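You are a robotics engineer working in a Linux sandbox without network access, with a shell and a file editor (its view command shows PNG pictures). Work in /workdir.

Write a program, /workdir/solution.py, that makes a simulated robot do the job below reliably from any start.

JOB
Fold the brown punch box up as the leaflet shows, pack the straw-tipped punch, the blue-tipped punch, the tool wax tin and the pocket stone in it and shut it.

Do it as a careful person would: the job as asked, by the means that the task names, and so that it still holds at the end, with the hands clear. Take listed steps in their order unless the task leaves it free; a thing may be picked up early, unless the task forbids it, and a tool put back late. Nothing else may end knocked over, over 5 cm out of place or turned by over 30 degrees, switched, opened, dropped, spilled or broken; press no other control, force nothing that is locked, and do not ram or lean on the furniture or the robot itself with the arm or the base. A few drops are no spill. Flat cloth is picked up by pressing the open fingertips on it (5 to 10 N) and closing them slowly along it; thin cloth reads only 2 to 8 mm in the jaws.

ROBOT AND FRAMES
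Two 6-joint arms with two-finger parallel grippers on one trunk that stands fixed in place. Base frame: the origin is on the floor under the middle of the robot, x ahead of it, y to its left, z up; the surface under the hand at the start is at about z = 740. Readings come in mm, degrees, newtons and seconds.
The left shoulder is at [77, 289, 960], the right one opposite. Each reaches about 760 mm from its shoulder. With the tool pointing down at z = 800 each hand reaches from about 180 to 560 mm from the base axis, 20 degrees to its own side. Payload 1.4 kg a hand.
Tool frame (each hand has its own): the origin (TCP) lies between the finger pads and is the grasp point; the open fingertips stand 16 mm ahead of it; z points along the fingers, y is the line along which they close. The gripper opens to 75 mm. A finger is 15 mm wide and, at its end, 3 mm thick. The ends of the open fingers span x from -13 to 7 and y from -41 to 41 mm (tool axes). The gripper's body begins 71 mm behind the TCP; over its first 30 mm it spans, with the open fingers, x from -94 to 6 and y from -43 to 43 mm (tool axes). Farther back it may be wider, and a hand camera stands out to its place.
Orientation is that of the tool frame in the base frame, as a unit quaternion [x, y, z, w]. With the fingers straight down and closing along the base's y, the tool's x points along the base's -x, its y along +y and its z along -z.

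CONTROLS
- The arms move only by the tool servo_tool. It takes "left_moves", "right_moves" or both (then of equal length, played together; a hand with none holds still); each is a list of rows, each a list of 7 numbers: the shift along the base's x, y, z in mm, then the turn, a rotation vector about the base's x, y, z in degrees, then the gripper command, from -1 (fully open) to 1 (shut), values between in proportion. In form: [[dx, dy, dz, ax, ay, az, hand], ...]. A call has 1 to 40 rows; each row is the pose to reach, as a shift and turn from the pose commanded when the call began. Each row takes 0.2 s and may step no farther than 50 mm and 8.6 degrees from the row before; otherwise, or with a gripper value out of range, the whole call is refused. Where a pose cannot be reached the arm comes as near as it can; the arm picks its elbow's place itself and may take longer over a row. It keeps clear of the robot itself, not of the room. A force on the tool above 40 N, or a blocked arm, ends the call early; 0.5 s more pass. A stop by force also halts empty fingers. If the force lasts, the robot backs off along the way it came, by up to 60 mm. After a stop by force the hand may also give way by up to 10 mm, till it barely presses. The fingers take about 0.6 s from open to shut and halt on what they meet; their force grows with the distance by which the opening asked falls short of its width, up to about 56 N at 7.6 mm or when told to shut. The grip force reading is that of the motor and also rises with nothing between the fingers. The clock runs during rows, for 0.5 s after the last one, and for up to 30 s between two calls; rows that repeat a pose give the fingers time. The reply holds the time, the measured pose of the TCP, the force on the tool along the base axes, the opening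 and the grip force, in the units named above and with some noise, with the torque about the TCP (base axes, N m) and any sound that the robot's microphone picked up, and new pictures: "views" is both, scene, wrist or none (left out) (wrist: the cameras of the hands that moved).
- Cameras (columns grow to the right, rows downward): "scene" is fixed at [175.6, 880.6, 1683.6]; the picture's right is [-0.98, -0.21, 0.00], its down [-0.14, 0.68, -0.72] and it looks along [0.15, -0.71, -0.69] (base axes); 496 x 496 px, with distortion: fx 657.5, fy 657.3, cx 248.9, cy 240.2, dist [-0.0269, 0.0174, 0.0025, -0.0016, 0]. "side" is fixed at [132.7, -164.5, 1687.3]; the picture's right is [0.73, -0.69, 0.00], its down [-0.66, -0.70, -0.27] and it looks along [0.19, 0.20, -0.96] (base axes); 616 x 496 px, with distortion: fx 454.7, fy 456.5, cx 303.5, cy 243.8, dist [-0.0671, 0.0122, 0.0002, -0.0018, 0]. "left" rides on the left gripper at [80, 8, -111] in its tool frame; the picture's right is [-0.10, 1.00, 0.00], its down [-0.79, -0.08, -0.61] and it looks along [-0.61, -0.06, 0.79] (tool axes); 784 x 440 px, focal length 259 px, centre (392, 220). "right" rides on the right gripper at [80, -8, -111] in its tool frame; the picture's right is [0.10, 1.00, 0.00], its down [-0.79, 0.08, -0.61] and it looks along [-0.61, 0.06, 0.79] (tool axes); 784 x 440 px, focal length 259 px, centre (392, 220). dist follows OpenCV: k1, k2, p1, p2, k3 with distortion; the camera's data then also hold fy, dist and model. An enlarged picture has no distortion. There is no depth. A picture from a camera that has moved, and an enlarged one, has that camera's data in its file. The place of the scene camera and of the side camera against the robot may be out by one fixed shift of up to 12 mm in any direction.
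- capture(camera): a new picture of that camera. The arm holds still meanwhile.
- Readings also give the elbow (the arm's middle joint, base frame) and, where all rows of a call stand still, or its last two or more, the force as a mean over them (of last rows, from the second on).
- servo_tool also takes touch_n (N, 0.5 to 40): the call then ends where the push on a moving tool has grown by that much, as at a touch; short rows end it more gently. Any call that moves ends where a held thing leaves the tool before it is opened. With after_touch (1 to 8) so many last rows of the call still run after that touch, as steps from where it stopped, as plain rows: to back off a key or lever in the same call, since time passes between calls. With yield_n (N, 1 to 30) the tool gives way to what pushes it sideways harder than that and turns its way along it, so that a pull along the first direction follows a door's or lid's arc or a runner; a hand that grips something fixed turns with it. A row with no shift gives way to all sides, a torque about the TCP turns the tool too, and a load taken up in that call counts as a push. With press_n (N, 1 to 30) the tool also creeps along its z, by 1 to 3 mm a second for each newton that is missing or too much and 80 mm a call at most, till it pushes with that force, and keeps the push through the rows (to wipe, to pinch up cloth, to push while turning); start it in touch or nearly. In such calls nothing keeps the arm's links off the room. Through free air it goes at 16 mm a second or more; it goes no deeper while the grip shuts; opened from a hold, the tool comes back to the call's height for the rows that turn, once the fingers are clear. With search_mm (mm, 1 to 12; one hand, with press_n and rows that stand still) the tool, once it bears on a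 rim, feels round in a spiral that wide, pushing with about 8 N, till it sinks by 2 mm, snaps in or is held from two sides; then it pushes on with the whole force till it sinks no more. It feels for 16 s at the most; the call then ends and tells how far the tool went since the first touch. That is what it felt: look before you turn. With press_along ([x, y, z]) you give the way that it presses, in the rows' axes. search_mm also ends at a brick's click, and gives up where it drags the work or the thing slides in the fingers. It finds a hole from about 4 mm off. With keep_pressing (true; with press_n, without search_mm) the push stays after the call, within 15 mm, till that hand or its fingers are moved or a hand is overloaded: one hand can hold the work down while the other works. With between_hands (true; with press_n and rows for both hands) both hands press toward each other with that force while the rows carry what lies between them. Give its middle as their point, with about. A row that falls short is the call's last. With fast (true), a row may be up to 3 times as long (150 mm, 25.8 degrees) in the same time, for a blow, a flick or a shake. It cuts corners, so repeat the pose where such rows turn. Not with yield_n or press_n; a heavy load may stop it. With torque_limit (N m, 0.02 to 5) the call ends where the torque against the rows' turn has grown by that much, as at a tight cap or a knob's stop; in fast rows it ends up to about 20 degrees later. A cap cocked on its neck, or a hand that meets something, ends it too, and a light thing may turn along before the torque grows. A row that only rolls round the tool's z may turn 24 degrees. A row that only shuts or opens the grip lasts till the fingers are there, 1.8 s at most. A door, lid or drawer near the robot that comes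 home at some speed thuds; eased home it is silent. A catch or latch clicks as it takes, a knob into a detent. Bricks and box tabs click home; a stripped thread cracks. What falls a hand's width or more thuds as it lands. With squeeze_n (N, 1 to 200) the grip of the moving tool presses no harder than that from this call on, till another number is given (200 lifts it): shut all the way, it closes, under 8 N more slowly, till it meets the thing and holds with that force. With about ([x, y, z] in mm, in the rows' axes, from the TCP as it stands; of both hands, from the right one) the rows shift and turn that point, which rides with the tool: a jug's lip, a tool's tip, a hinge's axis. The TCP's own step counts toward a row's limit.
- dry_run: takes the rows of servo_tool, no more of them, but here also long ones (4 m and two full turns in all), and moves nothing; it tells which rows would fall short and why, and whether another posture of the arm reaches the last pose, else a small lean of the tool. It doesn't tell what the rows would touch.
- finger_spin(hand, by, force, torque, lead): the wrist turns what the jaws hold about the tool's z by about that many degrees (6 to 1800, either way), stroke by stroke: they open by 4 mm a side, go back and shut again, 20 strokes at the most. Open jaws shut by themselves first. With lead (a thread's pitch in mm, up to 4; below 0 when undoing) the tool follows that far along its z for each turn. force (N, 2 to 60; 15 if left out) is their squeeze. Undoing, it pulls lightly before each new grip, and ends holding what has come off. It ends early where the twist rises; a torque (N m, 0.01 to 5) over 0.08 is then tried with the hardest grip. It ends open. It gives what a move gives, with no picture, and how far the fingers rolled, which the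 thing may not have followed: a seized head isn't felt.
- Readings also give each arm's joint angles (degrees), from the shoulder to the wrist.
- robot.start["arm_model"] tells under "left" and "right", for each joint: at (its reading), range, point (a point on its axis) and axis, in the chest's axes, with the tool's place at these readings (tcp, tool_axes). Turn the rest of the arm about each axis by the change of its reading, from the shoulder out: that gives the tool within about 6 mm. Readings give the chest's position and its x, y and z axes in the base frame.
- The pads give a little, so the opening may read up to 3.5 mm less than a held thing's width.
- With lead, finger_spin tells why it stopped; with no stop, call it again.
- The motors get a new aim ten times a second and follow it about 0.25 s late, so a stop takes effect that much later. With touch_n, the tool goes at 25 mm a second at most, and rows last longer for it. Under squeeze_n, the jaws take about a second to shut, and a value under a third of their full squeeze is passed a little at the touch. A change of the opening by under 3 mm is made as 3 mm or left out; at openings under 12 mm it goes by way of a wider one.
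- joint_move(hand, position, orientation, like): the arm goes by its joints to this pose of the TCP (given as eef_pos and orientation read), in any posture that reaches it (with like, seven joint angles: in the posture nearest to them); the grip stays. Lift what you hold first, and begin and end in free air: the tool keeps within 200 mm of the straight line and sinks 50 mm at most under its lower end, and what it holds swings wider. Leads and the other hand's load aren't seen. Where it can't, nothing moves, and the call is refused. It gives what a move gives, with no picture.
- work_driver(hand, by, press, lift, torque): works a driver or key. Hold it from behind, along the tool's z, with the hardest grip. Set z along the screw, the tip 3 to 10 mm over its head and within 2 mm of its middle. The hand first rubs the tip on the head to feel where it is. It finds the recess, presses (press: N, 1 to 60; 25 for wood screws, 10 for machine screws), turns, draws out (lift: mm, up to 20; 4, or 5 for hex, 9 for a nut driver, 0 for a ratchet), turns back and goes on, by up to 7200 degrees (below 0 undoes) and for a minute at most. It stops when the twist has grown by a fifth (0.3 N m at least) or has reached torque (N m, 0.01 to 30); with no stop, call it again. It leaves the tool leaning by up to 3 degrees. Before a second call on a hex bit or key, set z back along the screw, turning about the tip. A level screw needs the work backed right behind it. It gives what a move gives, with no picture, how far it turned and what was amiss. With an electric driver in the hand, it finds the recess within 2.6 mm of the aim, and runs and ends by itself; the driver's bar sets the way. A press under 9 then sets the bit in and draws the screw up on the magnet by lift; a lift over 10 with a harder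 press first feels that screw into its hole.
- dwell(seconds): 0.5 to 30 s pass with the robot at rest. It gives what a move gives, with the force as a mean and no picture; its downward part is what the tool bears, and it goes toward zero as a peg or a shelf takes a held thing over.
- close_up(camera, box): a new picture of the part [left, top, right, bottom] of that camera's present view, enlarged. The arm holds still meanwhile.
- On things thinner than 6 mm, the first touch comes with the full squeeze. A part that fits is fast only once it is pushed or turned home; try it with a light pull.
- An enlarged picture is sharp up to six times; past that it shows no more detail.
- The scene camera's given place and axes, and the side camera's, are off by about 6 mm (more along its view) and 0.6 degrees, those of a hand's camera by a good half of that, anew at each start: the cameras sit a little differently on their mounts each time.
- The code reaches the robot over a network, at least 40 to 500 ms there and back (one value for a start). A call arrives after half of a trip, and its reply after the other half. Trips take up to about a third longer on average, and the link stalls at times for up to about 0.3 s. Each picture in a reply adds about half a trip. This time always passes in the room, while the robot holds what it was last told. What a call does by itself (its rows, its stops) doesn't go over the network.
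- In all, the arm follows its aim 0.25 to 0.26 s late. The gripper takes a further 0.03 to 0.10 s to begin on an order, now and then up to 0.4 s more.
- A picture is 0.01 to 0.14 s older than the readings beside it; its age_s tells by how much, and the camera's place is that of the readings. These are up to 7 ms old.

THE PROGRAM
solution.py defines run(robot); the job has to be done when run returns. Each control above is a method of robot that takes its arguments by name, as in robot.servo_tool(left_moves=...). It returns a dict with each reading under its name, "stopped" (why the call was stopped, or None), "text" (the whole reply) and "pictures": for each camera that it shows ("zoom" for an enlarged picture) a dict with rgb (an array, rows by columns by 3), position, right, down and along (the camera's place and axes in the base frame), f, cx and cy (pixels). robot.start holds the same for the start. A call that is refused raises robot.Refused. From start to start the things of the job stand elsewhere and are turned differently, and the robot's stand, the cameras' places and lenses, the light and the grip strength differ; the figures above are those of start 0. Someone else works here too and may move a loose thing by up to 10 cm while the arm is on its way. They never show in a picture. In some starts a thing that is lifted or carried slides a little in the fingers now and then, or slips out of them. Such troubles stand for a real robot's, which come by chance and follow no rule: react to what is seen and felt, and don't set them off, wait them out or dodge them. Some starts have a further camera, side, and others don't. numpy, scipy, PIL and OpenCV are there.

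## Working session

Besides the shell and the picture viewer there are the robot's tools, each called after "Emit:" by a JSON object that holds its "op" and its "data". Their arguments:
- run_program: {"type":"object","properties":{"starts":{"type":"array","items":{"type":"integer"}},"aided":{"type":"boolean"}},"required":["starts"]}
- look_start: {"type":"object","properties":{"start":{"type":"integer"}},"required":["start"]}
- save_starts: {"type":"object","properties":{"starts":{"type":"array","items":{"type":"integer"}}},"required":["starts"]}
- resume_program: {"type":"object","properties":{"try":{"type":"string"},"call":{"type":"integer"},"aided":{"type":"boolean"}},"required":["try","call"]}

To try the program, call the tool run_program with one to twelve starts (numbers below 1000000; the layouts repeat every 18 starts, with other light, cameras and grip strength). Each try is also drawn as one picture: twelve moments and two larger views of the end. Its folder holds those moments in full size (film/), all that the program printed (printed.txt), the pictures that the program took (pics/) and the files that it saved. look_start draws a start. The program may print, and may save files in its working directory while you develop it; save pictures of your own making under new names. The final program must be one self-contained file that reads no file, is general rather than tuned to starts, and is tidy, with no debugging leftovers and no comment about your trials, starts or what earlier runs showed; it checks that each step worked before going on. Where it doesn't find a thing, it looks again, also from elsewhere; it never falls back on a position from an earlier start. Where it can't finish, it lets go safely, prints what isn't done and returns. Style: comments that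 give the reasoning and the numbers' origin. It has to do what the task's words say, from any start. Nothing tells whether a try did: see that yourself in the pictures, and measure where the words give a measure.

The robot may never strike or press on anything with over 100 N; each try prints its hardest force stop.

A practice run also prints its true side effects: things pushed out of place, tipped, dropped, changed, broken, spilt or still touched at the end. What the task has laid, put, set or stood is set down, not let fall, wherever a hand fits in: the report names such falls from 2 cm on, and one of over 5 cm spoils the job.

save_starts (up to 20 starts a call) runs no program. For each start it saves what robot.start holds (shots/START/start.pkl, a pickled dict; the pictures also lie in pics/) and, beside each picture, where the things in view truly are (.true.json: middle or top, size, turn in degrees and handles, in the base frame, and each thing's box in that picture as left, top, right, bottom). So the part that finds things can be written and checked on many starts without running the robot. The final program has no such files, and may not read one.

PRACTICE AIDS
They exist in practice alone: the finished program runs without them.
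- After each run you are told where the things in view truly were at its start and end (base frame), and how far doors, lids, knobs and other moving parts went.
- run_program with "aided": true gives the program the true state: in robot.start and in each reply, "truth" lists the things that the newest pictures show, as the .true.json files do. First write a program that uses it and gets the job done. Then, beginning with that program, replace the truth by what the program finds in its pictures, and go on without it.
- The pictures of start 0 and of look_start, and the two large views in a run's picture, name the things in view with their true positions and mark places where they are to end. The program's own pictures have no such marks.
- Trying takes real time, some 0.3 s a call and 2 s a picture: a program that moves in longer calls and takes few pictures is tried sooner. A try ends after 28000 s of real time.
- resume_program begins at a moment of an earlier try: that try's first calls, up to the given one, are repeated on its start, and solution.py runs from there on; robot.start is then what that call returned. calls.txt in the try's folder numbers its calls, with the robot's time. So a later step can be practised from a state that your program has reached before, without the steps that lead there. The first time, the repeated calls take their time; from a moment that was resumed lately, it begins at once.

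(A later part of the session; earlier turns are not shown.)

Emit:
{"op": "run_program", "data": {"starts": [0,1,2,3,4,5,6,7,8,9,10,11], "aided": true}}

```text
start 0: the program ran to its end; ended at 1042 s after 570 calls; force stops 2, the hardest at 40 N; side effects: none; picture: runs/069_start0/film.png
truly, at the start (base frame, mm): brown punch box middle [345.0, -6.0, 741.0], turned -91.0 degrees; straw-tipped punch middle [439.0, 257.0, 749.0], turned 12.0 degrees; brown punch box inside top [347.0, -6.0, 743.0], turned -91.0 degrees; blue-tipped punch middle [305.0, 187.0, 748.0], turned -26.0 degrees; tool wax tin middle [515.0, -205.0, 749.0], turned 27.0 degrees; pocket stone middle [293.0, -249.0, 748.0], turned -133.0 degrees; brown punch box left side middle [347.0, 93.0, 741.0], turned to -0.0 degrees (shut 90.0, open 0.0); brown punch box left front ear middle [257.0, 94.0, 741.0], turned to -0.0 degrees (shut 90.0, open 0.0); brown punch box right side middle [344.0, -105.0, 741.0], turned to -0.0 degrees (shut 90.0, open 0.0); brown punch box left back ear middle [433.0, 92.0, 741.0], turned to 0.0 degrees (shut 90.0, open 0.0); brown punch box right back ear middle [430.0, -106.0, 741.0], turned to 0.0 degrees (shut 90.0, open 0.0); brown punch box front wall middle [259.0, -5.0, 741.0], turned to -0.0 degrees (shut 90.0, open 0.0); brown punch box right front ear middle [255.0, -104.0, 741.0], turned to -0.0 degrees (shut 90.0, open 0.0); brown punch box wall top middle [233.0, -5.0, 741.0], turned to -0.0 degrees (shut 90.0, open 0.0); brown punch box inner wall middle [207.0, -4.0, 741.0], turned to 0.0 degrees (shut 90.0, open 0.0); brown punch box back wall middle [432.0, -7.0, 741.0], turned to -0.0 degrees (shut 90.0, open 0.0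)
truly, at the end (base frame, mm): brown punch box middle [389.0, -51.0, 741.0], turned 1.0 degrees; straw-tipped punch middle [513.0, 278.0, 749.0], turned 90.0 degrees; brown punch box inside top [389.0, -49.0, 743.0], turned 1.0 degrees; blue-tipped punch middle [343.0, 334.0, 748.0], turned 1.0 degrees; tool wax tin middle [527.0, -204.0, 749.0], turned 28.0 degrees; pocket stone middle [352.0, -314.0, 748.0], turned -90.0 degrees; brown punch box inner wall middle [390.0, -158.0, 777.0], turned to 49.7 degrees (shut 90.0, open 0.0); brown punch box wall top middle [390.0, -161.0, 752.0], turned to 44.6 degrees (shut 90.0, open 0.0); brown punch box right front ear middle [444.0, -127.0, 766.0], turned to 56.5 degrees (shut 90.0, open 0.0); brown punch box left front ear middle [339.0, -116.0, 767.0], turned to 81.8 degrees (shut 90.0, open 0.0); brown punch box lid middle [387.0, 117.0, 742.0], turned to -0.0 degrees (shut 90.0, open 0.0); brown punch box front wall middle [390.0, -137.0, 746.0], turned to 10.3 degrees (shut 90.0, open 0.0); brown punch box lid flap middle [386.0, 194.0, 742.0], turned to 0.1 degrees (shut 90.0, open 0.0); brown punch box right lid wing middle [476.0, 121.0, 742.0], turned to 0.0 degrees (shut 90.0, open 0.0); brown punch box back wall middle [388.0, 36.0, 742.0], turned to 0.0 degrees (shut 90.0, open 0.0); brown punch box left lid wing middle [298.0, 119.0, 742.0], turned to 0.2 degrees (shut 90.0, open 0.0)
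truly, parts that move: brown punch box left side turns from 90 (shut) to 0 (open) degrees: -0 at the start, -0 to 158.2 on the way, 83.3 at the end; brown punch box left front ear turns from 90 (shut) to 0 (open) degrees: -0 at the start, -70.3 to 145.9 on the way, 81.8 at the end; brown punch box right side turns from 90 (shut) to 0 (open) degrees: -0 at the start, -0 to 157.7 on the way, 85.8 at the end; brown punch box left back ear turns from 90 (shut) to 0 (open) degrees: 0 at the start, -70.3 to 165.7 on the way, 92.8 at the end; brown punch box right back ear turns from 90 (shut) to 0 (open) degrees: 0 at the start, -68.5 to 164.3 on the way, 91.8 at the end; brown punch box front wall turns from 90 (shut) to 0 (open) degrees: -0 at the start, -0 to 90.7 on the way, 10.3 at the end; brown punch box right front ear turns from 90 (shut) to 0 (open) degrees: -0 at the start, -68.5 to 145 on the way, 56.5 at the end; brown punch box wall top turns from 90 (shut) to 0 (open) degrees: -0 at the start, -0 to 98.4 on the way, 44.6 at the end
FAILED Unfinished('locking the front wall') 570

start 1: the program ran to its end; ended at 395 s after 261 calls; force stops 0; side effects: none; picture: runs/069_start1/film.png
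truly, at the start (base frame, mm): brown punch box middle [443.0, -48.0, 741.0], turned 121.0 degrees; straw-tipped punch middle [244.0, 222.0, 749.0], turned -102.0 degrees; brown punch box inside top [441.0, -49.0, 743.0], turned 121.0 degrees; blue-tipped punch middle [465.0, 229.0, 748.0], turned -28.0 degrees; tool wax tin middle [358.0, -374.0, 749.0], turned 83.0 degrees; pocket stone middle [450.0, -241.0, 748.0], turned -89.0 degrees; brown punch box right side middle [392.0, 37.0, 741.0], turned to -0.0 degrees (shut 90.0, open 0.0); brown punch box right back ear middle [318.0, -7.0, 741.0], turned to 0.0 degrees (shut 90.0, open 0.0); brown punch box right front ear middle [469.0, 82.0, 741.0], turned to -0.0 degrees (shut 90.0, open 0.0); brown punch box lid middle [298.0, -134.0, 741.0], turned to -0.0 degrees (shut 90.0, open 0.0); brown punch box right lid wing middle [250.0, -60.0, 741.0], turned to 0.0 degrees (shut 90.0, open 0.0); brown punch box lid flap middle [232.0, -174.0, 741.0], turned to 0.0 degrees (shut 90.0, open 0.0); brown punch box left lid wing middle [341.0, -212.0, 741.0], turned to 0.0 degrees (shut 90.0, open 0.0); brown punch box back wall middle [368.0, -93.0, 741.0], turned to -0.0 degrees (shut 90.0, open 0.0); brown punch box left back ear middle [419.0, -177.0, 741.0], turned to 0.0 degrees (shut 90.0, open 0.0); brown punch box front wall middle [517.0, -4.0, 741.0], turned to -0.0 degrees (shut 90.0, open 0.0)
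truly, at the end (base frame, mm): brown punch box middle [413.0, -54.0, 741.0], turned 43.0 degrees; straw-tipped punch middle [349.0, 328.0, 749.0], turned 180.0 degrees; brown punch box inside top [412.0, -53.0, 743.0], turned 43.0 degrees; blue-tipped punch middle [521.0, 252.0, 748.0], turned -91.0 degrees; tool wax tin middle [342.0, -379.0, 749.0], turned 83.0 degrees; pocket stone middle [519.0, -255.0, 748.0], turned -91.0 degrees; brown punch box left front ear middle [402.0, -187.0, 742.0], turned to 0.0 degrees (shut 90.0, open 0.0); brown punch box right lid wing middle [360.0, 131.0, 742.0], turned to 0.0 degrees (shut 90.0, open 0.0); brown punch box right back ear middle [426.0, 77.0, 742.0], turned to 0.2 degrees (shut 90.0, open 0.0); brown punch box left side middle [341.0, -122.0, 742.0], turned to 0.3 degrees (shut 90.0, open 0.0); brown punch box front wall middle [473.0, -117.0, 742.0], turned to 0.1 degrees (shut 90.0, open 0.0); brown punch box wall top middle [490.0, -136.0, 742.0], turned to -0.0 degrees (shut 90.0, open 0.0); brown punch box inner wall middle [508.0, -154.0, 742.0], turned to -0.0 degrees (shut 90.0, open 0.0); brown punch box lid middle [297.0, 69.0, 742.0], turned to -0.0 degrees (shut 90.0, open 0.0); brown punch box back wall middle [353.0, 9.0, 741.0], turned to 0.0 degrees (shut 90.0, open 0.0); brown punch box right side middle [485.0, 14.0, 742.0], turned to 0.1 degrees (shut 90.0, open 0.0)
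truly, parts that move: brown punch box right side turns from 90 (shut) to 0 (open) degrees: -0 at the start, -0 to 0.1 on the way, 0.1 at the end; brown punch box right back ear turns from 90 (shut) to 0 (open) degrees: 0 at the start, 0 to 0.2 on the way, 0.2 at the end; brown punch box right front ear turns from 90 (shut) to 0 (open) degrees: -0 at the start, -0 to -0 on the way, 0 at the end; brown punch box lid turns from 90 (shut) to 0 (open) degrees: -0 at the start, -0 to 0.1 on the way, -0 at the end; brown punch box right lid wing turns from 90 (shut) to 0 (open) degrees: 0 at the start, 0 to 0 on the way, 0 at the end; brown punch box lid flap turns from 90 (shut) to 0 (open) degrees: 0 at the start, 0 to 0 on the way, 0 at the end; brown punch box left lid wing turns from 90 (shut) to 0 (open) degrees: 0 at the start, 0 to 0 on the way, 0 at the end; brown punch box back wall turns from 90 (shut) to 0 (open) degrees: -0 at the start, -0 to 0.1 on the way, 0 at the end
FAILED Unfinished('moving the box') 261

start 2: the program ran to its end; ended at 359 s after 228 calls; force stops 0; side effects: none; picture: runs/069_start2/film.png
truly, at the start (base frame, mm): brown punch box middle [408.0, -72.0, 741.0], turned -94.0 degrees; straw-tipped punch middle [448.0, 144.0, 749.0], turned -144.0 degrees; brown punch box inside top [409.0, -72.0, 743.0], turned -94.0 degrees; blue-tipped punch middle [622.0, 100.0, 748.0], turned 5.0 degrees; tool wax tin middle [414.0, -290.0, 749.0], turned -63.0 degrees; pocket stone middle [538.0, -364.0, 748.0], turned 60.0 degrees; brown punch box right front ear middle [312.0, -165.0, 741.0], turned to -0.0 degrees (shut 90.0, open 0.0); brown punch box right side middle [401.0, -171.0, 741.0], turned to -0.0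 degrees (shut 90.0, open 0.0); brown punch box front wall middle [321.0, -66.0, 741.0], turned to -0.0 degrees (shut 90.0, open 0.0); brown punch box wall top middle [295.0, -64.0, 741.0], turned to -0.0 degrees (shut 90.0, open 0.0); brown punch box right back ear middle [487.0, -176.0, 741.0], turned to 0.0 degrees (shut 90.0, open 0.0); brown punch box inner wall middle [270.0, -62.0, 741.0], turned to -0.0 degrees (shut 90.0, open 0.0); brown punch box back wall middle [494.0, -78.0, 741.0], turned to -0.0 degrees (shut 90.0, open 0.0); folded blue t-shirt middle [540.0, 508.0, 769.0], turned -89.0 degrees; brown punch box right lid wing middle [572.0, -172.0, 741.0], turned to 0.0 degrees (shut 90.0, open 0.0); brown punch box left front ear middle [325.0, 33.0, 741.0], turned to -0.0 degrees (shut 90.0, open 0.0)
truly, at the end (base frame, mm): brown punch box middle [348.0, -5.0, 741.0], turned -88.0 degrees; straw-tipped punch middle [443.0, 331.0, 749.0], turned 180.0 degrees; brown punch box inside top [350.0, -4.0, 743.0], turned -88.0 degrees; blue-tipped punch middle [529.0, 245.0, 748.0], turned 90.0 degrees; tool wax tin middle [522.0, -279.0, 749.0], turned -64.0 degrees; pocket stone middle [538.0, -364.0, 748.0], turned 60.0 degrees; brown punch box right side middle [352.0, -104.0, 741.0], turned to 0.0 degrees (shut 90.0, open 0.0); brown punch box left side middle [345.0, 95.0, 741.0], turned to -0.0 degrees (shut 90.0, open 0.0); brown punch box left back ear middle [431.0, 97.0, 742.0], turned to 0.2 degrees (shut 90.0, open 0.0); brown punch box right back ear middle [438.0, -100.0, 742.0], turned to 0.3 degrees (shut 90.0, open 0.0); brown punch box right front ear middle [262.0, -106.0, 742.0], turned to 0.2 degrees (shut 90.0, open 0.0); brown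 punch box left front ear middle [256.0, 91.0, 742.0], turned to 0.1 degrees (shut 90.0, open 0.0); brown punch box left lid wing middle [516.0, 90.0, 742.0], turned to 0.0 degrees (shut 90.0, open 0.0); brown punch box back wall middle [435.0, -2.0, 742.0], turned to 0.0 degrees (shut 90.0, open 0.0); brown punch box front wall middle [262.0, -7.0, 742.0], turned to 0.1 degrees (shut 90.0, open 0.0); brown punch box right lid wing middle [522.0, -87.0, 742.0], turned to 0.0 degrees (shut 90.0, open 0.0)
truly, parts that move: brown punch box right front ear turns from 90 (shut) to 0 (open) degrees: -0 at the start, -0 to 0.2 on the way, 0.2 at the end; brown punch box right side turns from 90 (shut) to 0 (open) degrees: -0 at the start, -0 to -0 on the way, 0 at the end; brown punch box front wall turns from 90 (shut) to 0 (open) degrees: -0 at the start, -0 to 0.1 on the way, 0.1 at the end; brown punch box wall top turns from 90 (shut) to 0 (open) degrees: -0 at the start, -0 to -0 on the way, -0 at the end; brown punch box right back ear turns from 90 (shut) to 0 (open) degrees: 0 at the start, 0 to 0.3 on the way, 0.3 at the end; brown punch box inner wall turns from 90 (shut) to 0 (open) degrees: -0 at the start, -0 to -0 on the way, -0 at the end; brown punch box back wall turns from 90 (shut) to 0 (open) degrees: -0 at the start, -0 to 0.1 on the way, 0 at the end; brown punch box right lid wing turns from 90 (shut) to 0 (open) degrees: 0 at the start, 0 to 0.1 on the way, 0 at the end
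FAILED Unfinished('moving the box') 228

start 3: the program ran to its end; ended at 357 s after 213 calls; force stops 0; side effects: none; picture: runs/069_start3/film.png
truly, at the start (base frame, mm): brown punch box middle [367.0, 12.0, 741.0], turned -94.0 degrees; straw-tipped punch middle [419.0, 197.0, 749.0], turned -135.0 degrees; brown punch box inside top [368.0, 11.0, 743.0], turned -94.0 degrees; blue-tipped punch middle [286.0, 191.0, 748.0], turned 124.0 degrees; tool wax tin middle [283.0, -168.0, 749.0], turned 2.0 degrees; pocket stone middle [380.0, -162.0, 748.0], turned -86.0 degrees; brown punch box right side middle [359.0, -87.0, 741.0], turned to -0.0 degrees (shut 90.0, open 0.0); brown punch box right front ear middle [270.0, -80.0, 741.0], turned to -0.0 degrees (shut 90.0, open 0.0); brown punch box left side middle [374.0, 110.0, 741.0], turned to -0.0 degrees (shut 90.0, open 0.0); brown punch box left front ear middle [285.0, 117.0, 741.0], turned to -0.0 degrees (shut 90.0, open 0.0); brown punch box left back ear middle [460.0, 104.0, 741.0], turned to 0.0 degrees (shut 90.0, open 0.0); brown punch box right back ear middle [445.0, -94.0, 741.0], turned to 0.0 degrees (shut 90.0, open 0.0); brown punch box front wall middle [280.0, 18.0, 741.0], turned to -0.0 degrees (shut 90.0, open 0.0); brown punch box wall top middle [254.0, 20.0, 741.0], turned to -0.0 degrees (shut 90.0, open 0.0); brown punch box inner wall middle [229.0, 22.0, 741.0], turned to 0.0 degrees (shut 90.0, open 0.0); brown punch box back wall middle [453.0, 5.0, 741.0], turned to -0.0 degrees (shut 90.0, open 0.0)
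truly, at the end (base frame, mm): brown punch box middle [351.0, 5.0, 741.0], turned -94.0 degrees; straw-tipped punch middle [515.0, 268.0, 749.0], turned -91.0 degrees; brown punch box inside top [353.0, 4.0, 743.0], turned -94.0 degrees; blue-tipped punch middle [352.0, 330.0, 748.0], turned 179.0 degrees; tool wax tin middle [330.0, -311.0, 749.0], turned 2.0 degrees; pocket stone middle [513.0, -222.0, 748.0], turned -90.0 degrees; brown punch box left side middle [357.0, 104.0, 741.0], turned to -0.0 degrees (shut 90.0, open 0.0); brown punch box right side middle [345.0, -94.0, 741.0], turned to 0.0 degrees (shut 90.0, open 0.0); brown punch box right back ear middle [431.0, -100.0, 742.0], turned to 0.1 degrees (shut 90.0, open 0.0); brown punch box left back ear middle [443.0, 98.0, 742.0], turned to 0.1 degrees (shut 90.0, open 0.0); brown punch box left front ear middle [268.0, 109.0, 742.0], turned to 0.1 degrees (shut 90.0, open 0.0); brown punch box right front ear middle [256.0, -89.0, 742.0], turned to 0.1 degrees (shut 90.0, open 0.0); brown punch box right lid wing middle [516.0, -95.0, 742.0], turned to -0.0 degrees (shut 90.0, open 0.0); brown punch box back wall middle [438.0, -1.0, 742.0], turned to 0.0 degrees (shut 90.0, open 0.0); brown punch box front wall middle [265.0, 10.0, 742.0], turned to 0.0 degrees (shut 90.0, open 0.0); brown punch box left lid wing middle [527.0, 82.0, 742.0], turned to 0.0 degrees (shut 90.0, open 0.0)
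truly, parts that move: brown punch box right side turns from 90 (shut) to 0 (open) degrees: -0 at the start, -0 to -0 on the way, 0 at the end; brown punch box right front ear turns from 90 (shut) to 0 (open) degrees: -0 at the start, -0 to 0.1 on the way, 0.1 at the end; brown punch box left side turns from 90 (shut) to 0 (open) degrees: -0 at the start, -0 to -0 on the way, -0 at the end; brown punch box left front ear turns from 90 (shut) to 0 (open) degrees: -0 at the start, -0 to 0.1 on the way, 0.1 at the end; brown punch box left back ear turns from 90 (shut) to 0 (open) degrees: 0 at the start, 0 to 0.1 on the way, 0.1 at the end; brown punch box right back ear turns from 90 (shut) to 0 (open) degrees: 0 at the start, 0 to 0.1 on the way, 0.1 at the end; brown punch box front wall turns from 90 (shut) to 0 (open) degrees: -0 at the start, -0 to -0 on the way, 0 at the end; brown punch box wall top turns from 90 (shut) to 0 (open) degrees: -0 at the start, -0 to -0 on the way, 0 at the end
FAILED Unfinished('moving the box') 213

start 4: the program ran to its end; ended at 378 s after 212 calls; force stops 0; side effects: none; picture: runs/069_start4/film.png
truly, at the start (base frame, mm): brown punch box middle [325.0, -29.0, 741.0], turned -80.0 degrees; straw-tipped punch middle [389.0, 232.0, 749.0], turned 106.0 degrees; brown punch box inside top [327.0, -28.0, 743.0], turned -80.0 degrees; blue-tipped punch middle [245.0, 157.0, 748.0], turned -164.0 degrees; tool wax tin middle [327.0, -215.0, 749.0], turned -27.0 degrees; pocket stone middle [427.0, -262.0, 748.0], turned -49.0 degrees; brown punch box right side middle [342.0, -126.0, 741.0], turned to -0.0 degrees (shut 90.0, open 0.0); brown punch box right front ear middle [254.0, -141.0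, 741.0], turned to -0.0 degrees (shut 90.0, open 0.0); brown punch box right back ear middle [427.0, -111.0, 741.0], turned to 0.0 degrees (shut 90.0, open 0.0); brown punch box front wall middle [239.0, -43.0, 741.0], turned to -0.0 degrees (shut 90.0, open 0.0); brown punch box back wall middle [411.0, -14.0, 741.0], turned to -0.0 degrees (shut 90.0, open 0.0); brown punch box right lid wing middle [509.0, -87.0, 741.0], turned to 0.0 degrees (shut 90.0, open 0.0); brown punch box wall top middle [214.0, -48.0, 741.0], turned to -0.0 degrees (shut 90.0, open 0.0); brown punch box left side middle [308.0, 69.0, 741.0], turned to -0.0 degrees (shut 90.0, open 0.0); brown punch box left front ear middle [220.0, 54.0, 741.0], turned to -0.0 degrees (shut 90.0, open 0.0); brown punch box inner wall middle [189.0, -52.0, 741.0], turned to 0.0 degrees (shut 90.0, open 0.0)
truly, at the end (base frame, mm): brown punch box middle [329.0, -17.0, 741.0], turned -84.0 degrees; straw-tipped punch middle [389.0, 324.0, 749.0], turned 179.0 degrees; brown punch box inside top [331.0, -16.0, 743.0], turned -84.0 degrees; blue-tipped punch middle [297.0, 230.0, 748.0], turned -90.0 degrees; tool wax tin middle [328.0, -318.0, 749.0], turned -26.0 degrees; pocket stone middle [508.0, -260.0, 748.0], turned -91.0 degrees; brown punch box right side middle [340.0, -115.0, 741.0], turned to 0.0 degrees (shut 90.0, open 0.0); brown punch box left back ear middle [405.0, 91.0, 742.0], turned to 0.1 degrees (shut 90.0, open 0.0); brown punch box left side middle [319.0, 82.0, 741.0], turned to 0.0 degrees (shut 90.0, open 0.0); brown punch box right back ear middle [425.0, -106.0, 742.0], turned to 0.1 degrees (shut 90.0, open 0.0); brown punch box right front ear middle [251.0, -124.0,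 742.0], turned to 0.0 degrees (shut 90.0, open 0.0); brown punch box left lid wing middle [490.0, 89.0, 742.0], turned to 0.0 degrees (shut 90.0, open 0.0); brown punch box left front ear middle [230.0, 73.0, 742.0], turned to 0.0 degrees (shut 90.0, open 0.0); brown punch box back wall middle [416.0, -8.0, 742.0], turned to 0.0 degrees (shut 90.0, open 0.0); brown punch box right lid wing middle [509.0, -87.0, 742.0], turned to 0.0 degrees (shut 90.0, open 0.0); brown punch box front wall middle [243.0, -26.0, 742.0], turned to 0.0 degrees (shut 90.0, open 0.0)
truly, parts that move: brown punch box right side turns from 90 (shut) to 0 (open) degrees: -0 at the start, -0 to -0 on the way, 0 at the end; brown punch box right front ear turns from 90 (shut) to 0 (open) degrees: -0 at the start, -0 to -0 on the way, 0 at the end; brown punch box right back ear turns from 90 (shut) to 0 (open) degrees: 0 at the start, 0 to 0.1 on the way, 0.1 at the end; brown punch box front wall turns from 90 (shut) to 0 (open) degrees: -0 at the start, -0 to -0 on the way, 0 at the end; brown punch box back wall turns from 90 (shut) to 0 (open) degrees: -0 at the start, -0 to -0 on the way, 0 at the end; brown punch box right lid wing turns from 90 (shut) to 0 (open) degrees: 0 at the start, 0 to 0 on the way, 0 at the end; brown punch box wall top turns from 90 (shut) to 0 (open) degrees: -0 at the start, -0 to -0 on the way, -0 at the end; brown punch box left side turns from 90 (shut) to 0 (open) degrees: -0 at the start, -0 to -0 on the way, 0 at the end
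FAILED Unfinished('moving the box') 212

start 5: the program ran to its end; ended at 320 s after 220 calls; force stops 0; side effects: tee pile was pushed out of place; picture: runs/069_start5/film.png
truly, at the start (base frame, mm): brown punch box middle [508.0, -148.0, 741.0], turned 55.0 degrees; straw-tipped punch middle [411.0, 84.0, 749.0], turned 12.0 degrees; brown punch box inside top [506.0, -147.0, 743.0], turned 55.0 degrees; blue-tipped punch middle [547.0, 95.0, 748.0], turned -145.0 degrees; tool wax tin middle [525.0, -419.0, 749.0], turned 170.0 degrees; pocket stone middle [440.0, -368.0, 748.0], turned 64.0 degrees; folded blue t-shirt middle [540.0, 458.0, 769.0], turned -89.0 degrees; folded blue t-shirt middle [536.0, 448.0, 749.0], turned -91.0 degrees; brown punch box right lid wing middle [418.0, 22.0, 741.0], turned to 0.0 degrees (shut 90.0, open 0.0)
truly, at the end (base frame, mm): brown punch box middle [405.0, -57.0, 742.0], turned 20.0 degrees; straw-tipped punch middle [318.0, 443.0, 749.0], turned 89.0 degrees; brown punch box inside top [404.0, -55.0, 743.0], turned 20.0 degrees; blue-tipped punch middle [539.0, 235.0, 748.0], turned -91.0 degrees; tool wax tin middle [525.0, -419.0, 749.0], turned 170.0 degrees; pocket stone middle [440.0, -392.0, 748.0], turned -1.0 degrees; brown punch box right lid wing middle [430.0, 134.0, 742.0], turned to 0.3 degrees (shut 90.0, open 0.0); brown punch box lid middle [347.0, 101.0, 742.0], turned to 0.0 degrees (shut 90.0, open 0.0); brown punch box left front ear middle [342.0, -174.0, 742.0], turned to 0.1 degrees (shut 90.0, open 0.0); brown punch box wall top middle [443.0, -163.0, 742.0], turned to 0.2 degrees (shut 90.0, open 0.0); brown punch box front wall middle [434.0, -138.0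, 742.0], turned to -0.0 degrees (shut 90.0, open 0.0); brown punch box inner wall middle [452.0, -187.0, 742.0], turned to 0.0 degrees (shut 90.0, open 0.0); brown punch box lid flap middle [321.0, 174.0, 742.0], turned to 0.0 degrees (shut 90.0, open 0.0); brown punch box back wall middle [375.0, 25.0, 741.0], turned to -0.0 degrees (shut 90.0, open 0.0); brown punch box right back ear middle [468.0, 58.0, 742.0], turned to 0.2 degrees (shut 90.0, open 0.0); brown punch box left side middle [311.0, -91.0, 742.0], turned to 0.2 degrees (shut 90.0, open 0.0)
truly, parts that move: brown punch box right lid wing turns from 90 (shut) to 0 (open) degrees: 0 at the start, 0 to 0.3 on the way, 0.3 at the end; brown punch box left back ear turns from 90 (shut) to 0 (open) degrees: 0 at the start, 0 to 0.1 on the way, 0.1 at the end; brown punch box left side turns from 90 (shut) to 0 (open) degrees: -0 at the start, -0 to 0.2 on the way, 0.2 at the end; brown punch box back wall turns from 90 (shut) to 0 (open) degrees: -0 at the start, -0 to -0 on the way, -0 at the end; brown punch box left lid wing turns from 90 (shut) to 0 (open) degrees: 0 at the start, 0 to 0 on the way, 0 at the end; brown punch box right back ear turns from 90 (shut) to 0 (open) degrees: 0 at the start, 0 to 0.2 on the way, 0.2 at the end; brown punch box lid turns from 90 (shut) to 0 (open) degrees: -0 at the start, -0 to 0.1 on the way, 0 at the end; brown punch box lid flap turns from 90 (shut) to 0 (open) degrees: 0 at the start, 0 to 0 on the way, 0 at the end
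FAILED Unfinished('moving the box') 220

start 6: the program ran to its end; ended at 611 s after 352 calls; force stops 0; side effects: none; picture: runs/069_start6/film.png
truly, at the start (base frame, mm): brown punch box middle [346.0, 38.0, 741.0], turned -110.0 degrees; straw-tipped punch middle [456.0, 266.0, 749.0], turned -3.0 degrees; brown punch box inside top [348.0, 37.0, 743.0], turned -110.0 degrees; blue-tipped punch middle [220.0, 195.0, 748.0], turned 55.0 degrees; tool wax tin middle [482.0, -200.0, 749.0], turned -138.0 degrees; pocket stone middle [383.0, -141.0, 748.0], turned 155.0 degrees; brown punch box left side middle [380.0, 131.0, 741.0], turned to -0.0 degrees (shut 90.0, open 0.0); brown punch box left front ear middle [296.0, 161.0, 741.0], turned to -0.0 degrees (shut 90.0, open 0.0); brown punch box right side middle [313.0, -56.0, 741.0], turned to -0.0 degrees (shut 90.0, open 0.0); brown punch box right back ear middle [394.0, -84.0, 741.0], turned to 0.0 degrees (shut 90.0, open 0.0); brown punch box left back ear middle [461.0, 102.0, 741.0], turned to 0.0 degrees (shut 90.0, open 0.0); brown punch box right front ear middle [229.0, -25.0, 741.0], turned to -0.0 degrees (shut 90.0, open 0.0); brown punch box front wall middle [265.0, 67.0, 741.0], turned to -0.0 degrees (shut 90.0, open 0.0); brown punch box wall top middle [240.0, 76.0, 741.0], turned to -0.0 degrees (shut 90.0, open 0.0); brown punch box inner wall middle [216.0, 84.0, 741.0], turned to 0.0 degrees (shut 90.0, open 0.0); brown punch box right lid wing middle [477.0, -103.0, 741.0], turned to 0.0 degrees (shut 90.0, open 0.0)
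truly, at the end (base frame, mm): brown punch box middle [334.0, 11.0, 741.0], turned -100.0 degrees; straw-tipped punch middle [503.0, 270.0, 749.0], turned -90.0 degrees; brown punch box inside top [336.0, 11.0, 743.0], turned -100.0 degrees; blue-tipped punch middle [329.0, 331.0, 748.0], turned -3.0 degrees; tool wax tin middle [515.0, -200.0, 749.0], turned -135.0 degrees; pocket stone middle [339.0, -316.0, 748.0], turned 90.0 degrees; brown punch box left side middle [352.0, 109.0, 742.0], turned to 0.0 degrees (shut 90.0, open 0.0); brown punch box right back ear middle [402.0, -101.0, 742.0], turned to 0.1 degrees (shut 90.0, open 0.0); brown punch box right side middle [317.0, -86.0, 741.0], turned to -0.0 degrees (shut 90.0, open 0.0); brown punch box left front ear middle [264.0, 124.0, 742.0], turned to 0.1 degrees (shut 90.0, open 0.0); brown punch box left back ear middle [437.0, 93.0, 742.0], turned to 0.1 degrees (shut 90.0, open 0.0); brown punch box right front ear middle [229.0, -70.0, 742.0], turned to 0.0 degrees (shut 90.0, open 0.0); brown punch box right lid wing middle [487.0, -106.0, 742.0], turned to 0.0 degrees (shut 90.0, open 0.0); brown punch box front wall middle [249.0, 27.0, 742.0], turned to 0.0 degrees (shut 90.0, open 0.0); brown punch box back wall middle [420.0, -4.0, 742.0], turned to 0.0 degrees (shut 90.0, open 0.0); brown punch box wall top middle [224.0, 31.0, 742.0], turned to 0.0 degrees (shut 90.0, open 0.0)
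truly, parts that move: brown punch box left side turns from 90 (shut) to 0 (open) degrees: -0 at the start, -0 to 0.1 on the way, 0 at the end; brown punch box left front ear turns from 90 (shut) to 0 (open) degrees: -0 at the start, -0 to 0.1 on the way, 0.1 at the end; brown punch box right side turns from 90 (shut) to 0 (open) degrees: -0 at the start, -0 to -0 on the way, -0 at the end; brown punch box right back ear turns from 90 (shut) to 0 (open) degrees: 0 at the start, 0 to 0.1 on the way, 0.1 at the end; brown punch box left back ear turns from 90 (shut) to 0 (open) degrees: 0 at the start, 0 to 0.1 on the way, 0.1 at the end; brown punch box right front ear turns from 90 (shut) to 0 (open) degrees: -0 at the start, -0 to -0 on the way, 0 at the end; brown punch box front wall turns from 90 (shut) to 0 (open) degrees: -0 at the start, -0 to -0 on the way, 0 at the end; brown punch box wall top turns from 90 (shut) to 0 (open) degrees: -0 at the start, -0 to -0 on the way, 0 at the end
FAILED Unfinished('moving the box') 352

start 7: the program ran to its end; ended at 305 s after 191 calls; force stops 0; side effects: none; picture: runs/069_start7/film.png
truly, at the start (base frame, mm): brown punch box middle [479.0, 54.0, 741.0], turned -52.0 degrees; straw-tipped punch middle [531.0, 363.0, 749.0], turned -4.0 degrees; brown punch box inside top [480.0, 55.0, 743.0], turned -52.0 degrees; blue-tipped punch middle [424.0, 263.0, 748.0], turned 74.0 degrees; tool wax tin middle [476.0, -187.0, 749.0], turned 72.0 degrees; pocket stone middle [674.0, -196.0, 748.0], turned -16.0 degrees; brown punch box left front ear middle [348.0, 77.0, 741.0], turned to -0.0 degrees (shut 90.0, open 0.0); brown punch box left side middle [418.0, 132.0, 741.0], turned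 to -0.0 degrees (shut 90.0, open 0.0); brown punch box front wall middle [411.0, 0.0, 741.0], turned to -0.0 degrees (shut 90.0, open 0.0); brown punch box wall top middle [390.0, -16.0, 741.0], turned to -0.0 degrees (shut 90.0, open 0.0); brown punch box left back ear middle [486.0, 185.0, 741.0], turned to 0.0 degrees (shut 90.0, open 0.0); brown punch box inner wall middle [370.0, -32.0, 741.0], turned to 0.0 degrees (shut 90.0, open 0.0); brown punch box back wall middle [547.0, 107.0, 741.0], turned to -0.0 degrees (shut 90.0, open 0.0); brown punch box left lid wing middle [559.0, 229.0, 741.0], turned to 0.0 degrees (shut 90.0, open 0.0); brown punch box right front ear middle [470.0, -79.0, 741.0], turned to -0.0 degrees (shut 90.0, open 0.0); brown punch box right side middle [540.0, -24.0, 741.0], turned to -0.0 degrees (shut 90.0, open 0.0)
truly, at the end (base frame, mm): brown punch box middle [349.0, 3.0, 741.0], turned -87.0 degrees; straw-tipped punch middle [531.0, 363.0, 749.0], turned -4.0 degrees; brown punch box inside top [350.0, 3.0, 743.0], turned -87.0 degrees; blue-tipped punch middle [409.0, 333.0, 748.0], turned 0.0 degrees; tool wax tin middle [522.0, -205.0, 749.0], turned 72.0 degrees; pocket stone middle [674.0, -196.0, 748.0], turned -16.0 degrees; brown punch box right side middle [355.0, -96.0, 741.0], turned to -0.0 degrees (shut 90.0, open 0.0); brown punch box left side middle [343.0, 102.0, 741.0], turned to -0.0 degrees (shut 90.0, open 0.0); brown punch box left back ear middle [429.0, 107.0, 742.0], turned to 0.1 degrees (shut 90.0, open 0.0); brown punch box right back ear middle [441.0, -91.0, 742.0], turned to 0.1 degrees (shut 90.0, open 0.0); brown punch box right front ear middle [265.0, -101.0, 742.0], turned to 0.1 degrees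 (shut 90.0, open 0.0); brown punch box left front ear middle [254.0, 97.0, 742.0], turned to 0.1 degrees (shut 90.0, open 0.0); brown punch box left lid wing middle [514.0, 101.0, 742.0], turned to 0.0 degrees (shut 90.0, open 0.0); brown punch box back wall middle [435.0, 8.0, 742.0], turned to 0.0 degrees (shut 90.0, open 0.0); brown punch box front wall middle [262.0, -2.0, 742.0], turned to 0.0 degrees (shut 90.0, open 0.0); brown punch box right lid wing middle [525.0, -76.0, 742.0], turned to 0.0 degrees (shut 90.0, open 0.0)
truly, parts that move: brown punch box left front ear turns from 90 (shut) to 0 (open) degrees: -0 at the start, -0 to 0.1 on the way, 0.1 at the end; brown punch box left side turns from 90 (shut) to 0 (open) degrees: -0 at the start, -0 to -0 on the way, -0 at the end; brown punch box front wall turns from 90 (shut) to 0 (open) degrees: -0 at the start, -0 to 0.1 on the way, 0 at the end; brown punch box wall top turns from 90 (shut) to 0 (open) degrees: -0 at the start, -0 to -0 on the way, -0 at the end; brown punch box left back ear turns from 90 (shut) to 0 (open) degrees: 0 at the start, 0 to 0.1 on the way, 0.1 at the end; brown punch box inner wall turns from 90 (shut) to 0 (open) degrees: 0 at the start, 0 to 0 on the way, -0 at the end; brown punch box back wall turns from 90 (shut) to 0 (open) degrees: -0 at the start, -0 to -0 on the way, 0 at the end; brown punch box left lid wing turns from 90 (shut) to 0 (open) degrees: 0 at the start, 0 to 0 on the way, 0 at the end
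FAILED Unfinished('moving the box') 191

start 8: the program ran to its end; ended at 366 s after 232 calls; force stops 0; side effects: none; picture: runs/069_start8/film.png
truly, at the start (base frame, mm): brown punch box middle [432.0, 108.0, 741.0], turned 109.0 degrees; straw-tipped punch middle [285.0, 329.0, 749.0], turned 34.0 degrees; brown punch box inside top [430.0, 108.0, 743.0], turned 109.0 degrees; blue-tipped punch middle [279.0, 236.0, 748.0], turned -18.0 degrees; tool wax tin middle [378.0, -185.0, 749.0], turned -155.0 degrees; pocket stone middle [458.0, -149.0, 748.0], turned -146.0 degrees; brown punch box right side middle [399.0, 202.0, 741.0], turned to -0.0 degrees (shut 90.0, open 0.0); brown punch box right back ear middle [318.0, 173.0, 741.0], turned to 0.0 degrees (shut 90.0, open 0.0); brown punch box right front ear middle [483.0, 231.0, 741.0], turned to -0.0 degrees (shut 90.0, open 0.0); brown punch box back wall middle [350.0, 80.0, 741.0], turned to -0.0 degrees (shut 90.0, open 0.0); brown punch box right lid wing middle [241.0, 135.0, 741.0], turned to 0.0 degrees (shut 90.0, open 0.0); brown punch box front wall middle [514.0, 137.0, 741.0], turned to -0.0 degrees (shut 90.0, open 0.0); brown punch box wall top middle [538.0, 146.0, 741.0], turned to -0.0 degrees (shut 90.0, open 0.0); brown punch box lid middle [273.0, 52.0, 741.0], turned to -0.0 degrees (shut 90.0, open 0.0); brown punch box inner wall middle [562.0, 154.0, 741.0], turned to 0.0 degrees (shut 90.0, open 0.0); brown punch box left side middle [465.0, 15.0, 741.0], turned to -0.0 degrees (shut 90.0, open 0.0)
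truly, at the end (base frame, mm): brown punch box middle [403.0, -43.0, 742.0], turned 35.0 degrees; straw-tipped punch middle [285.0, 329.0, 749.0], turned 34.0 degrees; brown punch box inside top [402.0, -41.0, 743.0], turned 35.0 degrees; blue-tipped punch middle [376.0, 368.0, 748.0], turned -90.0 degrees; tool wax tin middle [328.0, -311.0, 749.0], turned -155.0 degrees; pocket stone middle [521.0, -232.0, 748.0], turned -90.0 degrees; brown punch box left front ear middle [373.0, -173.0, 742.0], turned to 0.2 degrees (shut 90.0, open 0.0); brown punch box right lid wing middle [377.0, 148.0, 742.0], turned to 0.0 degrees (shut 90.0, open 0.0); brown punch box right back ear middle [434.0, 85.0, 742.0], turned to 0.2 degrees (shut 90.0, open 0.0); brown punch box wall top middle [468.0, -135.0, 742.0], turned to 0.0 degrees (shut 90.0, open 0.0); brown punch box front wall middle [453.0, -114.0, 742.0], turned to -0.0 degrees (shut 90.0, open 0.0); brown punch box inner wall middle [482.0, -156.0, 742.0], turned to -0.0 degrees (shut 90.0, open 0.0); brown punch box lid middle [306.0, 95.0, 742.0], turned to 0.0 degrees (shut 90.0, open 0.0); brown punch box back wall middle [353.0, 28.0, 741.0], turned to 0.0 degrees (shut 90.0, open 0.0); brown punch box left side middle [322.0, -100.0, 742.0], turned to 0.1 degrees (shut 90.0, open 0.0); brown punch box lid flap middle [262.0, 158.0, 742.0], turned to 0.0 degrees (shut 90.0, open 0.0)
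truly, parts that move: brown punch box right side turns from 90 (shut) to 0 (open) degrees: -0 at the start, -0 to 0.1 on the way, 0.1 at the end; brown punch box right back ear turns from 90 (shut) to 0 (open) degrees: 0 at the start, 0 to 0.2 on the way, 0.2 at the end; brown punch box right front ear turns from 90 (shut) to 0 (open) degrees: -0 at the start, -0 to 0.2 on the way, 0.2 at the end; brown punch box back wall turns from 90 (shut) to 0 (open) degrees: -0 at the start, -0 to 0.1 on the way, 0 at the end; brown punch box right lid wing turns from 90 (shut) to 0 (open) degrees: 0 at the start, 0 to 0 on the way, 0 at the end; brown punch box front wall turns from 90 (shut) to 0 (open) degrees: -0 at the start, -0 to -0 on the way, -0 at the end; brown punch box wall top turns from 90 (shut) to 0 (open) degrees: -0 at the start, -0 to -0 on the way, 0 at the end; brown punch box lid turns from 90 (shut) to 0 (open) degrees: -0 at the start, -0.1 to 0.2 on the way, 0 at the end
FAILED Unfinished('moving the box') 232

start 9: the program ran to its end; ended at 367 s after 226 calls; force stops 0; side effects: none; picture: runs/069_start9/film.png
truly, at the start (base frame, mm): brown punch box middle [453.0, 1.0, 741.0], turned 81.0 degrees; straw-tipped punch middle [500.0, 252.0, 749.0], turned -103.0 degrees; brown punch box inside top [451.0, 1.0, 743.0], turned 81.0 degrees; blue-tipped punch middle [297.0, 197.0, 748.0], turned 41.0 degrees; tool wax tin middle [269.0, -198.0, 749.0], turned 26.0 degrees; pocket stone middle [450.0, -193.0, 748.0], turned 141.0 degrees; brown punch box right lid wing middle [297.0, 114.0, 741.0], turned to 0.0 degrees (shut 90.0, open 0.0); brown punch box left back ear middle [353.0, -84.0, 741.0], turned to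 0.0 degrees (shut 90.0, open 0.0); brown punch box left lid wing middle [271.0, -61.0, 741.0], turned to 0.0 degrees (shut 90.0, open 0.0); brown punch box right back ear middle [383.0, 112.0, 741.0], turned to 0.0 degrees (shut 90.0, open 0.0); brown punch box lid middle [287.0, 26.0, 741.0], turned to -0.0 degrees (shut 90.0, open 0.0); brown punch box back wall middle [367.0, 14.0, 741.0], turned to -0.0 degrees (shut 90.0, open 0.0); brown punch box lid flap middle [211.0, 38.0, 741.0], turned to -0.0 degrees (shut 90.0, open 0.0); brown punch box left side middle [438.0, -97.0, 741.0], turned to -0.0 degrees (shut 90.0, open 0.0); brown punch box right side middle [468.0, 99.0, 741.0], turned to -0.0 degrees (shut 90.0, open 0.0); brown punch box left front ear middle [526.0, -111.0, 741.0], turned to -0.0 degrees (shut 90.0, open 0.0)
truly, at the end (base frame, mm): brown punch box middle [397.0, -41.0, 742.0], turned 36.0 degrees; straw-tipped punch middle [509.0, 267.0, 749.0], turned -90.0 degrees; brown punch box inside top [396.0, -40.0, 743.0], turned 36.0 degrees; blue-tipped punch middle [332.0, 334.0, 748.0], turned 0.0 degrees; tool wax tin middle [321.0, -310.0, 749.0], turned 26.0 degrees; pocket stone middle [502.0, -238.0, 748.0], turned 90.0 degrees; brown punch box right lid wing middle [367.0, 149.0, 742.0], turned to 0.1 degrees (shut 90.0, open 0.0); brown punch box left front ear middle [371.0, -172.0, 742.0], turned to 0.1 degrees (shut 90.0, open 0.0); brown punch box right back ear middle [426.0, 87.0, 742.0], turned to 0.1 degrees (shut 90.0, open 0.0); brown punch box lid middle [298.0, 94.0, 742.0], turned to 0.0 degrees (shut 90.0, open 0.0); brown punch box wall top middle [464.0, -132.0, 741.0], turned to 0.0 degrees (shut 90.0, open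 0.0); brown punch box front wall middle [449.0, -111.0, 742.0], turned to -0.0 degrees (shut 90.0, open 0.0); brown punch box inner wall middle [479.0, -153.0, 742.0], turned to -0.0 degrees (shut 90.0, open 0.0); brown punch box left side middle [318.0, -100.0, 742.0], turned to 0.2 degrees (shut 90.0, open 0.0); brown punch box back wall middle [346.0, 29.0, 741.0], turned to 0.0 degrees (shut 90.0, open 0.0); brown punch box lid flap middle [252.0, 156.0, 742.0], turned to -0.0 degrees (shut 90.0, open 0.0)
truly, parts that move: brown punch box right lid wing turns from 90 (shut) to 0 (open) degrees: 0 at the start, 0 to 0.1 on the way, 0.1 at the end; brown punch box left back ear turns from 90 (shut) to 0 (open) degrees: 0 at the start, 0 to 0.1 on the way, 0.1 at the end; brown punch box left lid wing turns from 90 (shut) to 0 (open) degrees: 0 at the start, 0 to 0 on the way, -0 at the end; brown punch box right back ear turns from 90 (shut) to 0 (open) degrees: 0 at the start, 0 to 0.1 on the way, 0.1 at the end; brown punch box lid turns from 90 (shut) to 0 (open) degrees: -0 at the start, -0.1 to 0.1 on the way, 0 at the end; brown punch box back wall turns from 90 (shut) to 0 (open) degrees: -0 at the start, -0 to 0.1 on the way, 0 at the end; brown punch box lid flap turns from 90 (shut) to 0 (open) degrees: -0 at the start, -0 to -0 on the way, -0 at the end; brown punch box left side turns from 90 (shut) to 0 (open) degrees: -0 at the start, -0 to 0.2 on the way, 0.2 at the end
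FAILED Unfinished('moving the box') 226

start 10: the program ran to its end; ended at 828 s after 409 calls; force stops 1, the hardest at 40 N; side effects: none; picture: runs/069_start10/film.png
truly, at the start (base frame, mm): brown punch box middle [365.0, -116.0, 741.0], turned -96.0 degrees; straw-tipped punch middle [334.0, 124.0, 749.0], turned -100.0 degrees; brown punch box inside top [367.0, -116.0, 743.0], turned -96.0 degrees; blue-tipped punch middle [551.0, 86.0, 748.0], turned 95.0 degrees; tool wax tin middle [321.0, -326.0, 749.0], turned 160.0 degrees; pocket stone middle [468.0, -298.0, 748.0], turned 130.0 degrees; brown punch box left front ear middle [287.0, -8.0, 741.0], turned to -0.0 degrees (shut 90.0, open 0.0); brown punch box left side middle [376.0, -17.0, 741.0], turned to -0.0 degrees (shut 90.0, open 0.0); brown punch box wall top middle [253.0, -104.0, 741.0], turned to -0.0 degrees (shut 90.0, open 0.0); brown punch box front wall middle [279.0, -106.0, 741.0], turned to -0.0 degrees (shut 90.0, open 0.0); brown punch box inner wall middle [228.0, -101.0, 741.0], turned to 0.0 degrees (shut 90.0, open 0.0); brown punch box right side middle [355.0, -214.0, 741.0], turned to -0.0 degrees (shut 90.0, open 0.0); brown punch box right front ear middle [266.0, -204.0, 741.0], turned to -0.0 degrees (shut 90.0, open 0.0); brown punch box left back ear middle [462.0, -27.0, 741.0], turned to 0.0 degrees (shut 90.0, open 0.0); brown punch box right back ear middle [440.0, -223.0, 741.0], turned to 0.0 degrees (shut 90.0, open 0.0); brown punch box back wall middle [452.0, -125.0, 741.0], turned to -0.0 degrees (shut 90.0, open 0.0)
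truly, at the end (base frame, mm): brown punch box middle [459.0, -107.0, 741.0], turned 10.0 degrees; brown punch box inside top [459.0, -105.0, 743.0], turned 10.0 degrees; blue-tipped punch middle [530.0, 244.0, 748.0], turned 88.0 degrees; tool wax tin middle [321.0, -326.0, 749.0], turned 160.0 degrees; pocket stone middle [512.0, -297.0, 748.0], turned 90.0 degrees; brown punch box lid flap middle [426.0, 85.0, 867.0], turned to 1.1 degrees (shut 90.0, open 0.0); brown punch box lid middle [435.0, 32.0, 812.0], turned to 5.5 degrees (shut 90.0, open 0.0); brown punch box right lid wing middle [522.0, 49.0, 814.0], turned to 0.7 degrees (shut 90.0, open 0.0); brown punch box wall top middle [470.0, -167.0, 787.0], turned to 82.5 degrees (shut 90.0, open 0.0); brown punch box left lid wing middle [348.0, 19.0, 814.0], turned to 0.2 degrees (shut 90.0, open 0.0); brown punch box front wall middle [470.0, -170.0, 764.0], turned to 89.4 degrees (shut 90.0, open 0.0); brown punch box left front ear middle [422.0, -175.0, 764.0], turned to 89.6 degrees (shut 90.0, open 0.0); brown punch box inner wall middle [469.0, -163.0, 765.0], turned to 96.5 degrees (shut 90.0, open 0.0); brown punch box right front ear middle [517.0, -159.0, 764.0], turned to 89.6 degrees (shut 90.0, open 0.0); brown punch box back wall middle [445.0, -26.0, 756.0], turned to 39.5 degrees (shut 90.0, open 0.0); brown punch box left side middle [384.0, -120.0, 764.0], turned to 90.0 degrees (shut 90.0, open 0.0)
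truly, parts that move: brown punch box left front ear turns from 90 (shut) to 0 (open) degrees: -0 at the start, -72.6 to 144 on the way, 89.6 at the end; brown punch box left side turns from 90 (shut) to 0 (open) degrees: -0 at the start, -0 to 159 on the way, 90 at the end; brown punch box wall top turns from 90 (shut) to 0 (open) degrees: -0 at the start, -0 to 98.2 on the way, 82.5 at the end; brown punch box front wall turns from 90 (shut) to 0 (open) degrees: -0 at the start, -0.4 to 90.6 on the way, 89.4 at the end; brown punch box inner wall turns from 90 (shut) to 0 (open) degrees: 0 at the start, 0 to 111.1 on the way, 96.5 at the end; brown punch box right side turns from 90 (shut) to 0 (open) degrees: -0 at the start, -0 to 159.5 on the way, 90 at the end; brown punch box right front ear turns from 90 (shut) to 0 (open) degrees: -0 at the start, -74.4 to 145.3 on the way, 89.6 at the end; brown punch box left back ear turns from 90 (shut) to 0 (open) degrees: 0 at the start, -72.6 to 166.3 on the way, 96 at the end
FAILED Unfinished('folding the left wing') 409

start 11: the program ran to its end; ended at 392 s after 232 calls; force stops 0; side effects: none; picture: runs/069_start11/film.png
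truly, at the start (base frame, mm): brown punch box middle [456.0, -25.0, 741.0], turned -90.0 degrees; straw-tipped punch middle [485.0, 240.0, 749.0], turned -76.0 degrees; brown punch box inside top [458.0, -25.0, 743.0], turned -90.0 degrees; blue-tipped punch middle [365.0, 311.0, 748.0], turned 20.0 degrees; tool wax tin middle [508.0, -299.0, 749.0], turned -25.0 degrees; pocket stone middle [603.0, -172.0, 748.0], turned 55.0 degrees; brown punch box left front ear middle [367.0, 75.0, 741.0], turned to -0.0 degrees (shut 90.0, open 0.0); brown punch box inner wall middle [318.0, -24.0, 741.0], turned to 0.0 degrees (shut 90.0, open 0.0); brown punch box wall top middle [343.0, -24.0, 741.0], turned to -0.0 degrees (shut 90.0, open 0.0); brown punch box left side middle [457.0, 75.0, 741.0], turned to -0.0 degrees (shut 90.0, open 0.0); brown punch box front wall middle [369.0, -24.0, 741.0], turned to -0.0 degrees (shut 90.0, open 0.0); brown punch box left back ear middle [543.0, 74.0, 741.0], turned to 0.0 degrees (shut 90.0, open 0.0); brown punch box right front ear middle [366.0, -123.0, 741.0], turned to -0.0 degrees (shut 90.0, open 0.0); brown punch box back wall middle [543.0, -25.0, 741.0], turned to -0.0 degrees (shut 90.0, open 0.0); brown punch box right side middle [455.0, -124.0, 741.0], turned to -0.0 degrees (shut 90.0, open 0.0); brown punch box left lid wing middle [628.0, 63.0, 741.0], turned to 0.0 degrees (shut 90.0, open 0.0)
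truly, at the end (base frame, mm): brown punch box middle [349.0, -5.0, 741.0], turned -91.0 degrees; straw-tipped punch middle [513.0, 262.0, 749.0], turned -91.0 degrees; brown punch box inside top [351.0, -5.0, 743.0], turned -91.0 degrees; blue-tipped punch middle [362.0, 365.0, 748.0], turned 89.0 degrees; tool wax tin middle [514.0, -302.0, 749.0], turned -25.0 degrees; pocket stone middle [514.0, -217.0, 748.0], turned 89.0 degrees; brown punch box left side middle [350.0, 95.0, 741.0], turned to -0.0 degrees (shut 90.0, open 0.0); brown punch box right side middle [348.0, -104.0, 741.0], turned to 0.0 degrees (shut 90.0, open 0.0); brown punch box left back ear middle [437.0, 93.0, 742.0], turned to 0.4 degrees (shut 90.0, open 0.0); brown punch box right back ear middle [434.0, -105.0, 742.0], turned to 0.1 degrees (shut 90.0, open 0.0); brown punch box right front ear middle [259.0, -102.0, 742.0], turned to 0.1 degrees (shut 90.0, open 0.0); brown punch box left front ear middle [261.0, 96.0, 742.0], turned to 0.1 degrees (shut 90.0, open 0.0); brown punch box back wall middle [436.0, -6.0, 742.0], turned to 0.0 degrees (shut 90.0, open 0.0); brown punch box left lid wing middle [521.0, 82.0, 742.0], turned to 0.0 degrees (shut 90.0, open 0.0); brown punch box front wall middle [262.0, -3.0, 742.0], turned to 0.1 degrees (shut 90.0, open 0.0); brown punch box right lid wing middle [519.0, -95.0, 742.0], turned to 0.0 degrees (shut 90.0, open 0.0)
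truly, parts that move: brown punch box left front ear turns from 90 (shut) to 0 (open) degrees: -0 at the start, -0 to 0.1 on the way, 0.1 at the end; brown punch box inner wall turns from 90 (shut) to 0 (open) degrees: 0 at the start, 0 to 0 on the way, -0 at the end; brown punch box wall top turns from 90 (shut) to 0 (open) degrees: -0 at the start, -0 to -0 on the way, -0 at the end; brown punch box left side turns from 90 (shut) to 0 (open) degrees: -0 at the start, -0 to -0 on the way, -0 at the end; brown punch box front wall turns from 90 (shut) to 0 (open) degrees: -0 at the start, -0 to 0.1 on the way, 0.1 at the end; brown punch box left back ear turns from 90 (shut) to 0 (open) degrees: 0 at the start, 0 to 0.4 on the way, 0.4 at the end; brown punch box right front ear turns from 90 (shut) to 0 (open) degrees: -0 at the start, -0 to 0.1 on the way, 0.1 at the end; brown punch box back wall turns from 90 (shut) to 0 (open) degrees: -0 at the start, -0 to 0.1 on the way, 0 at the end
FAILED Unfinished('moving the box') 232
```

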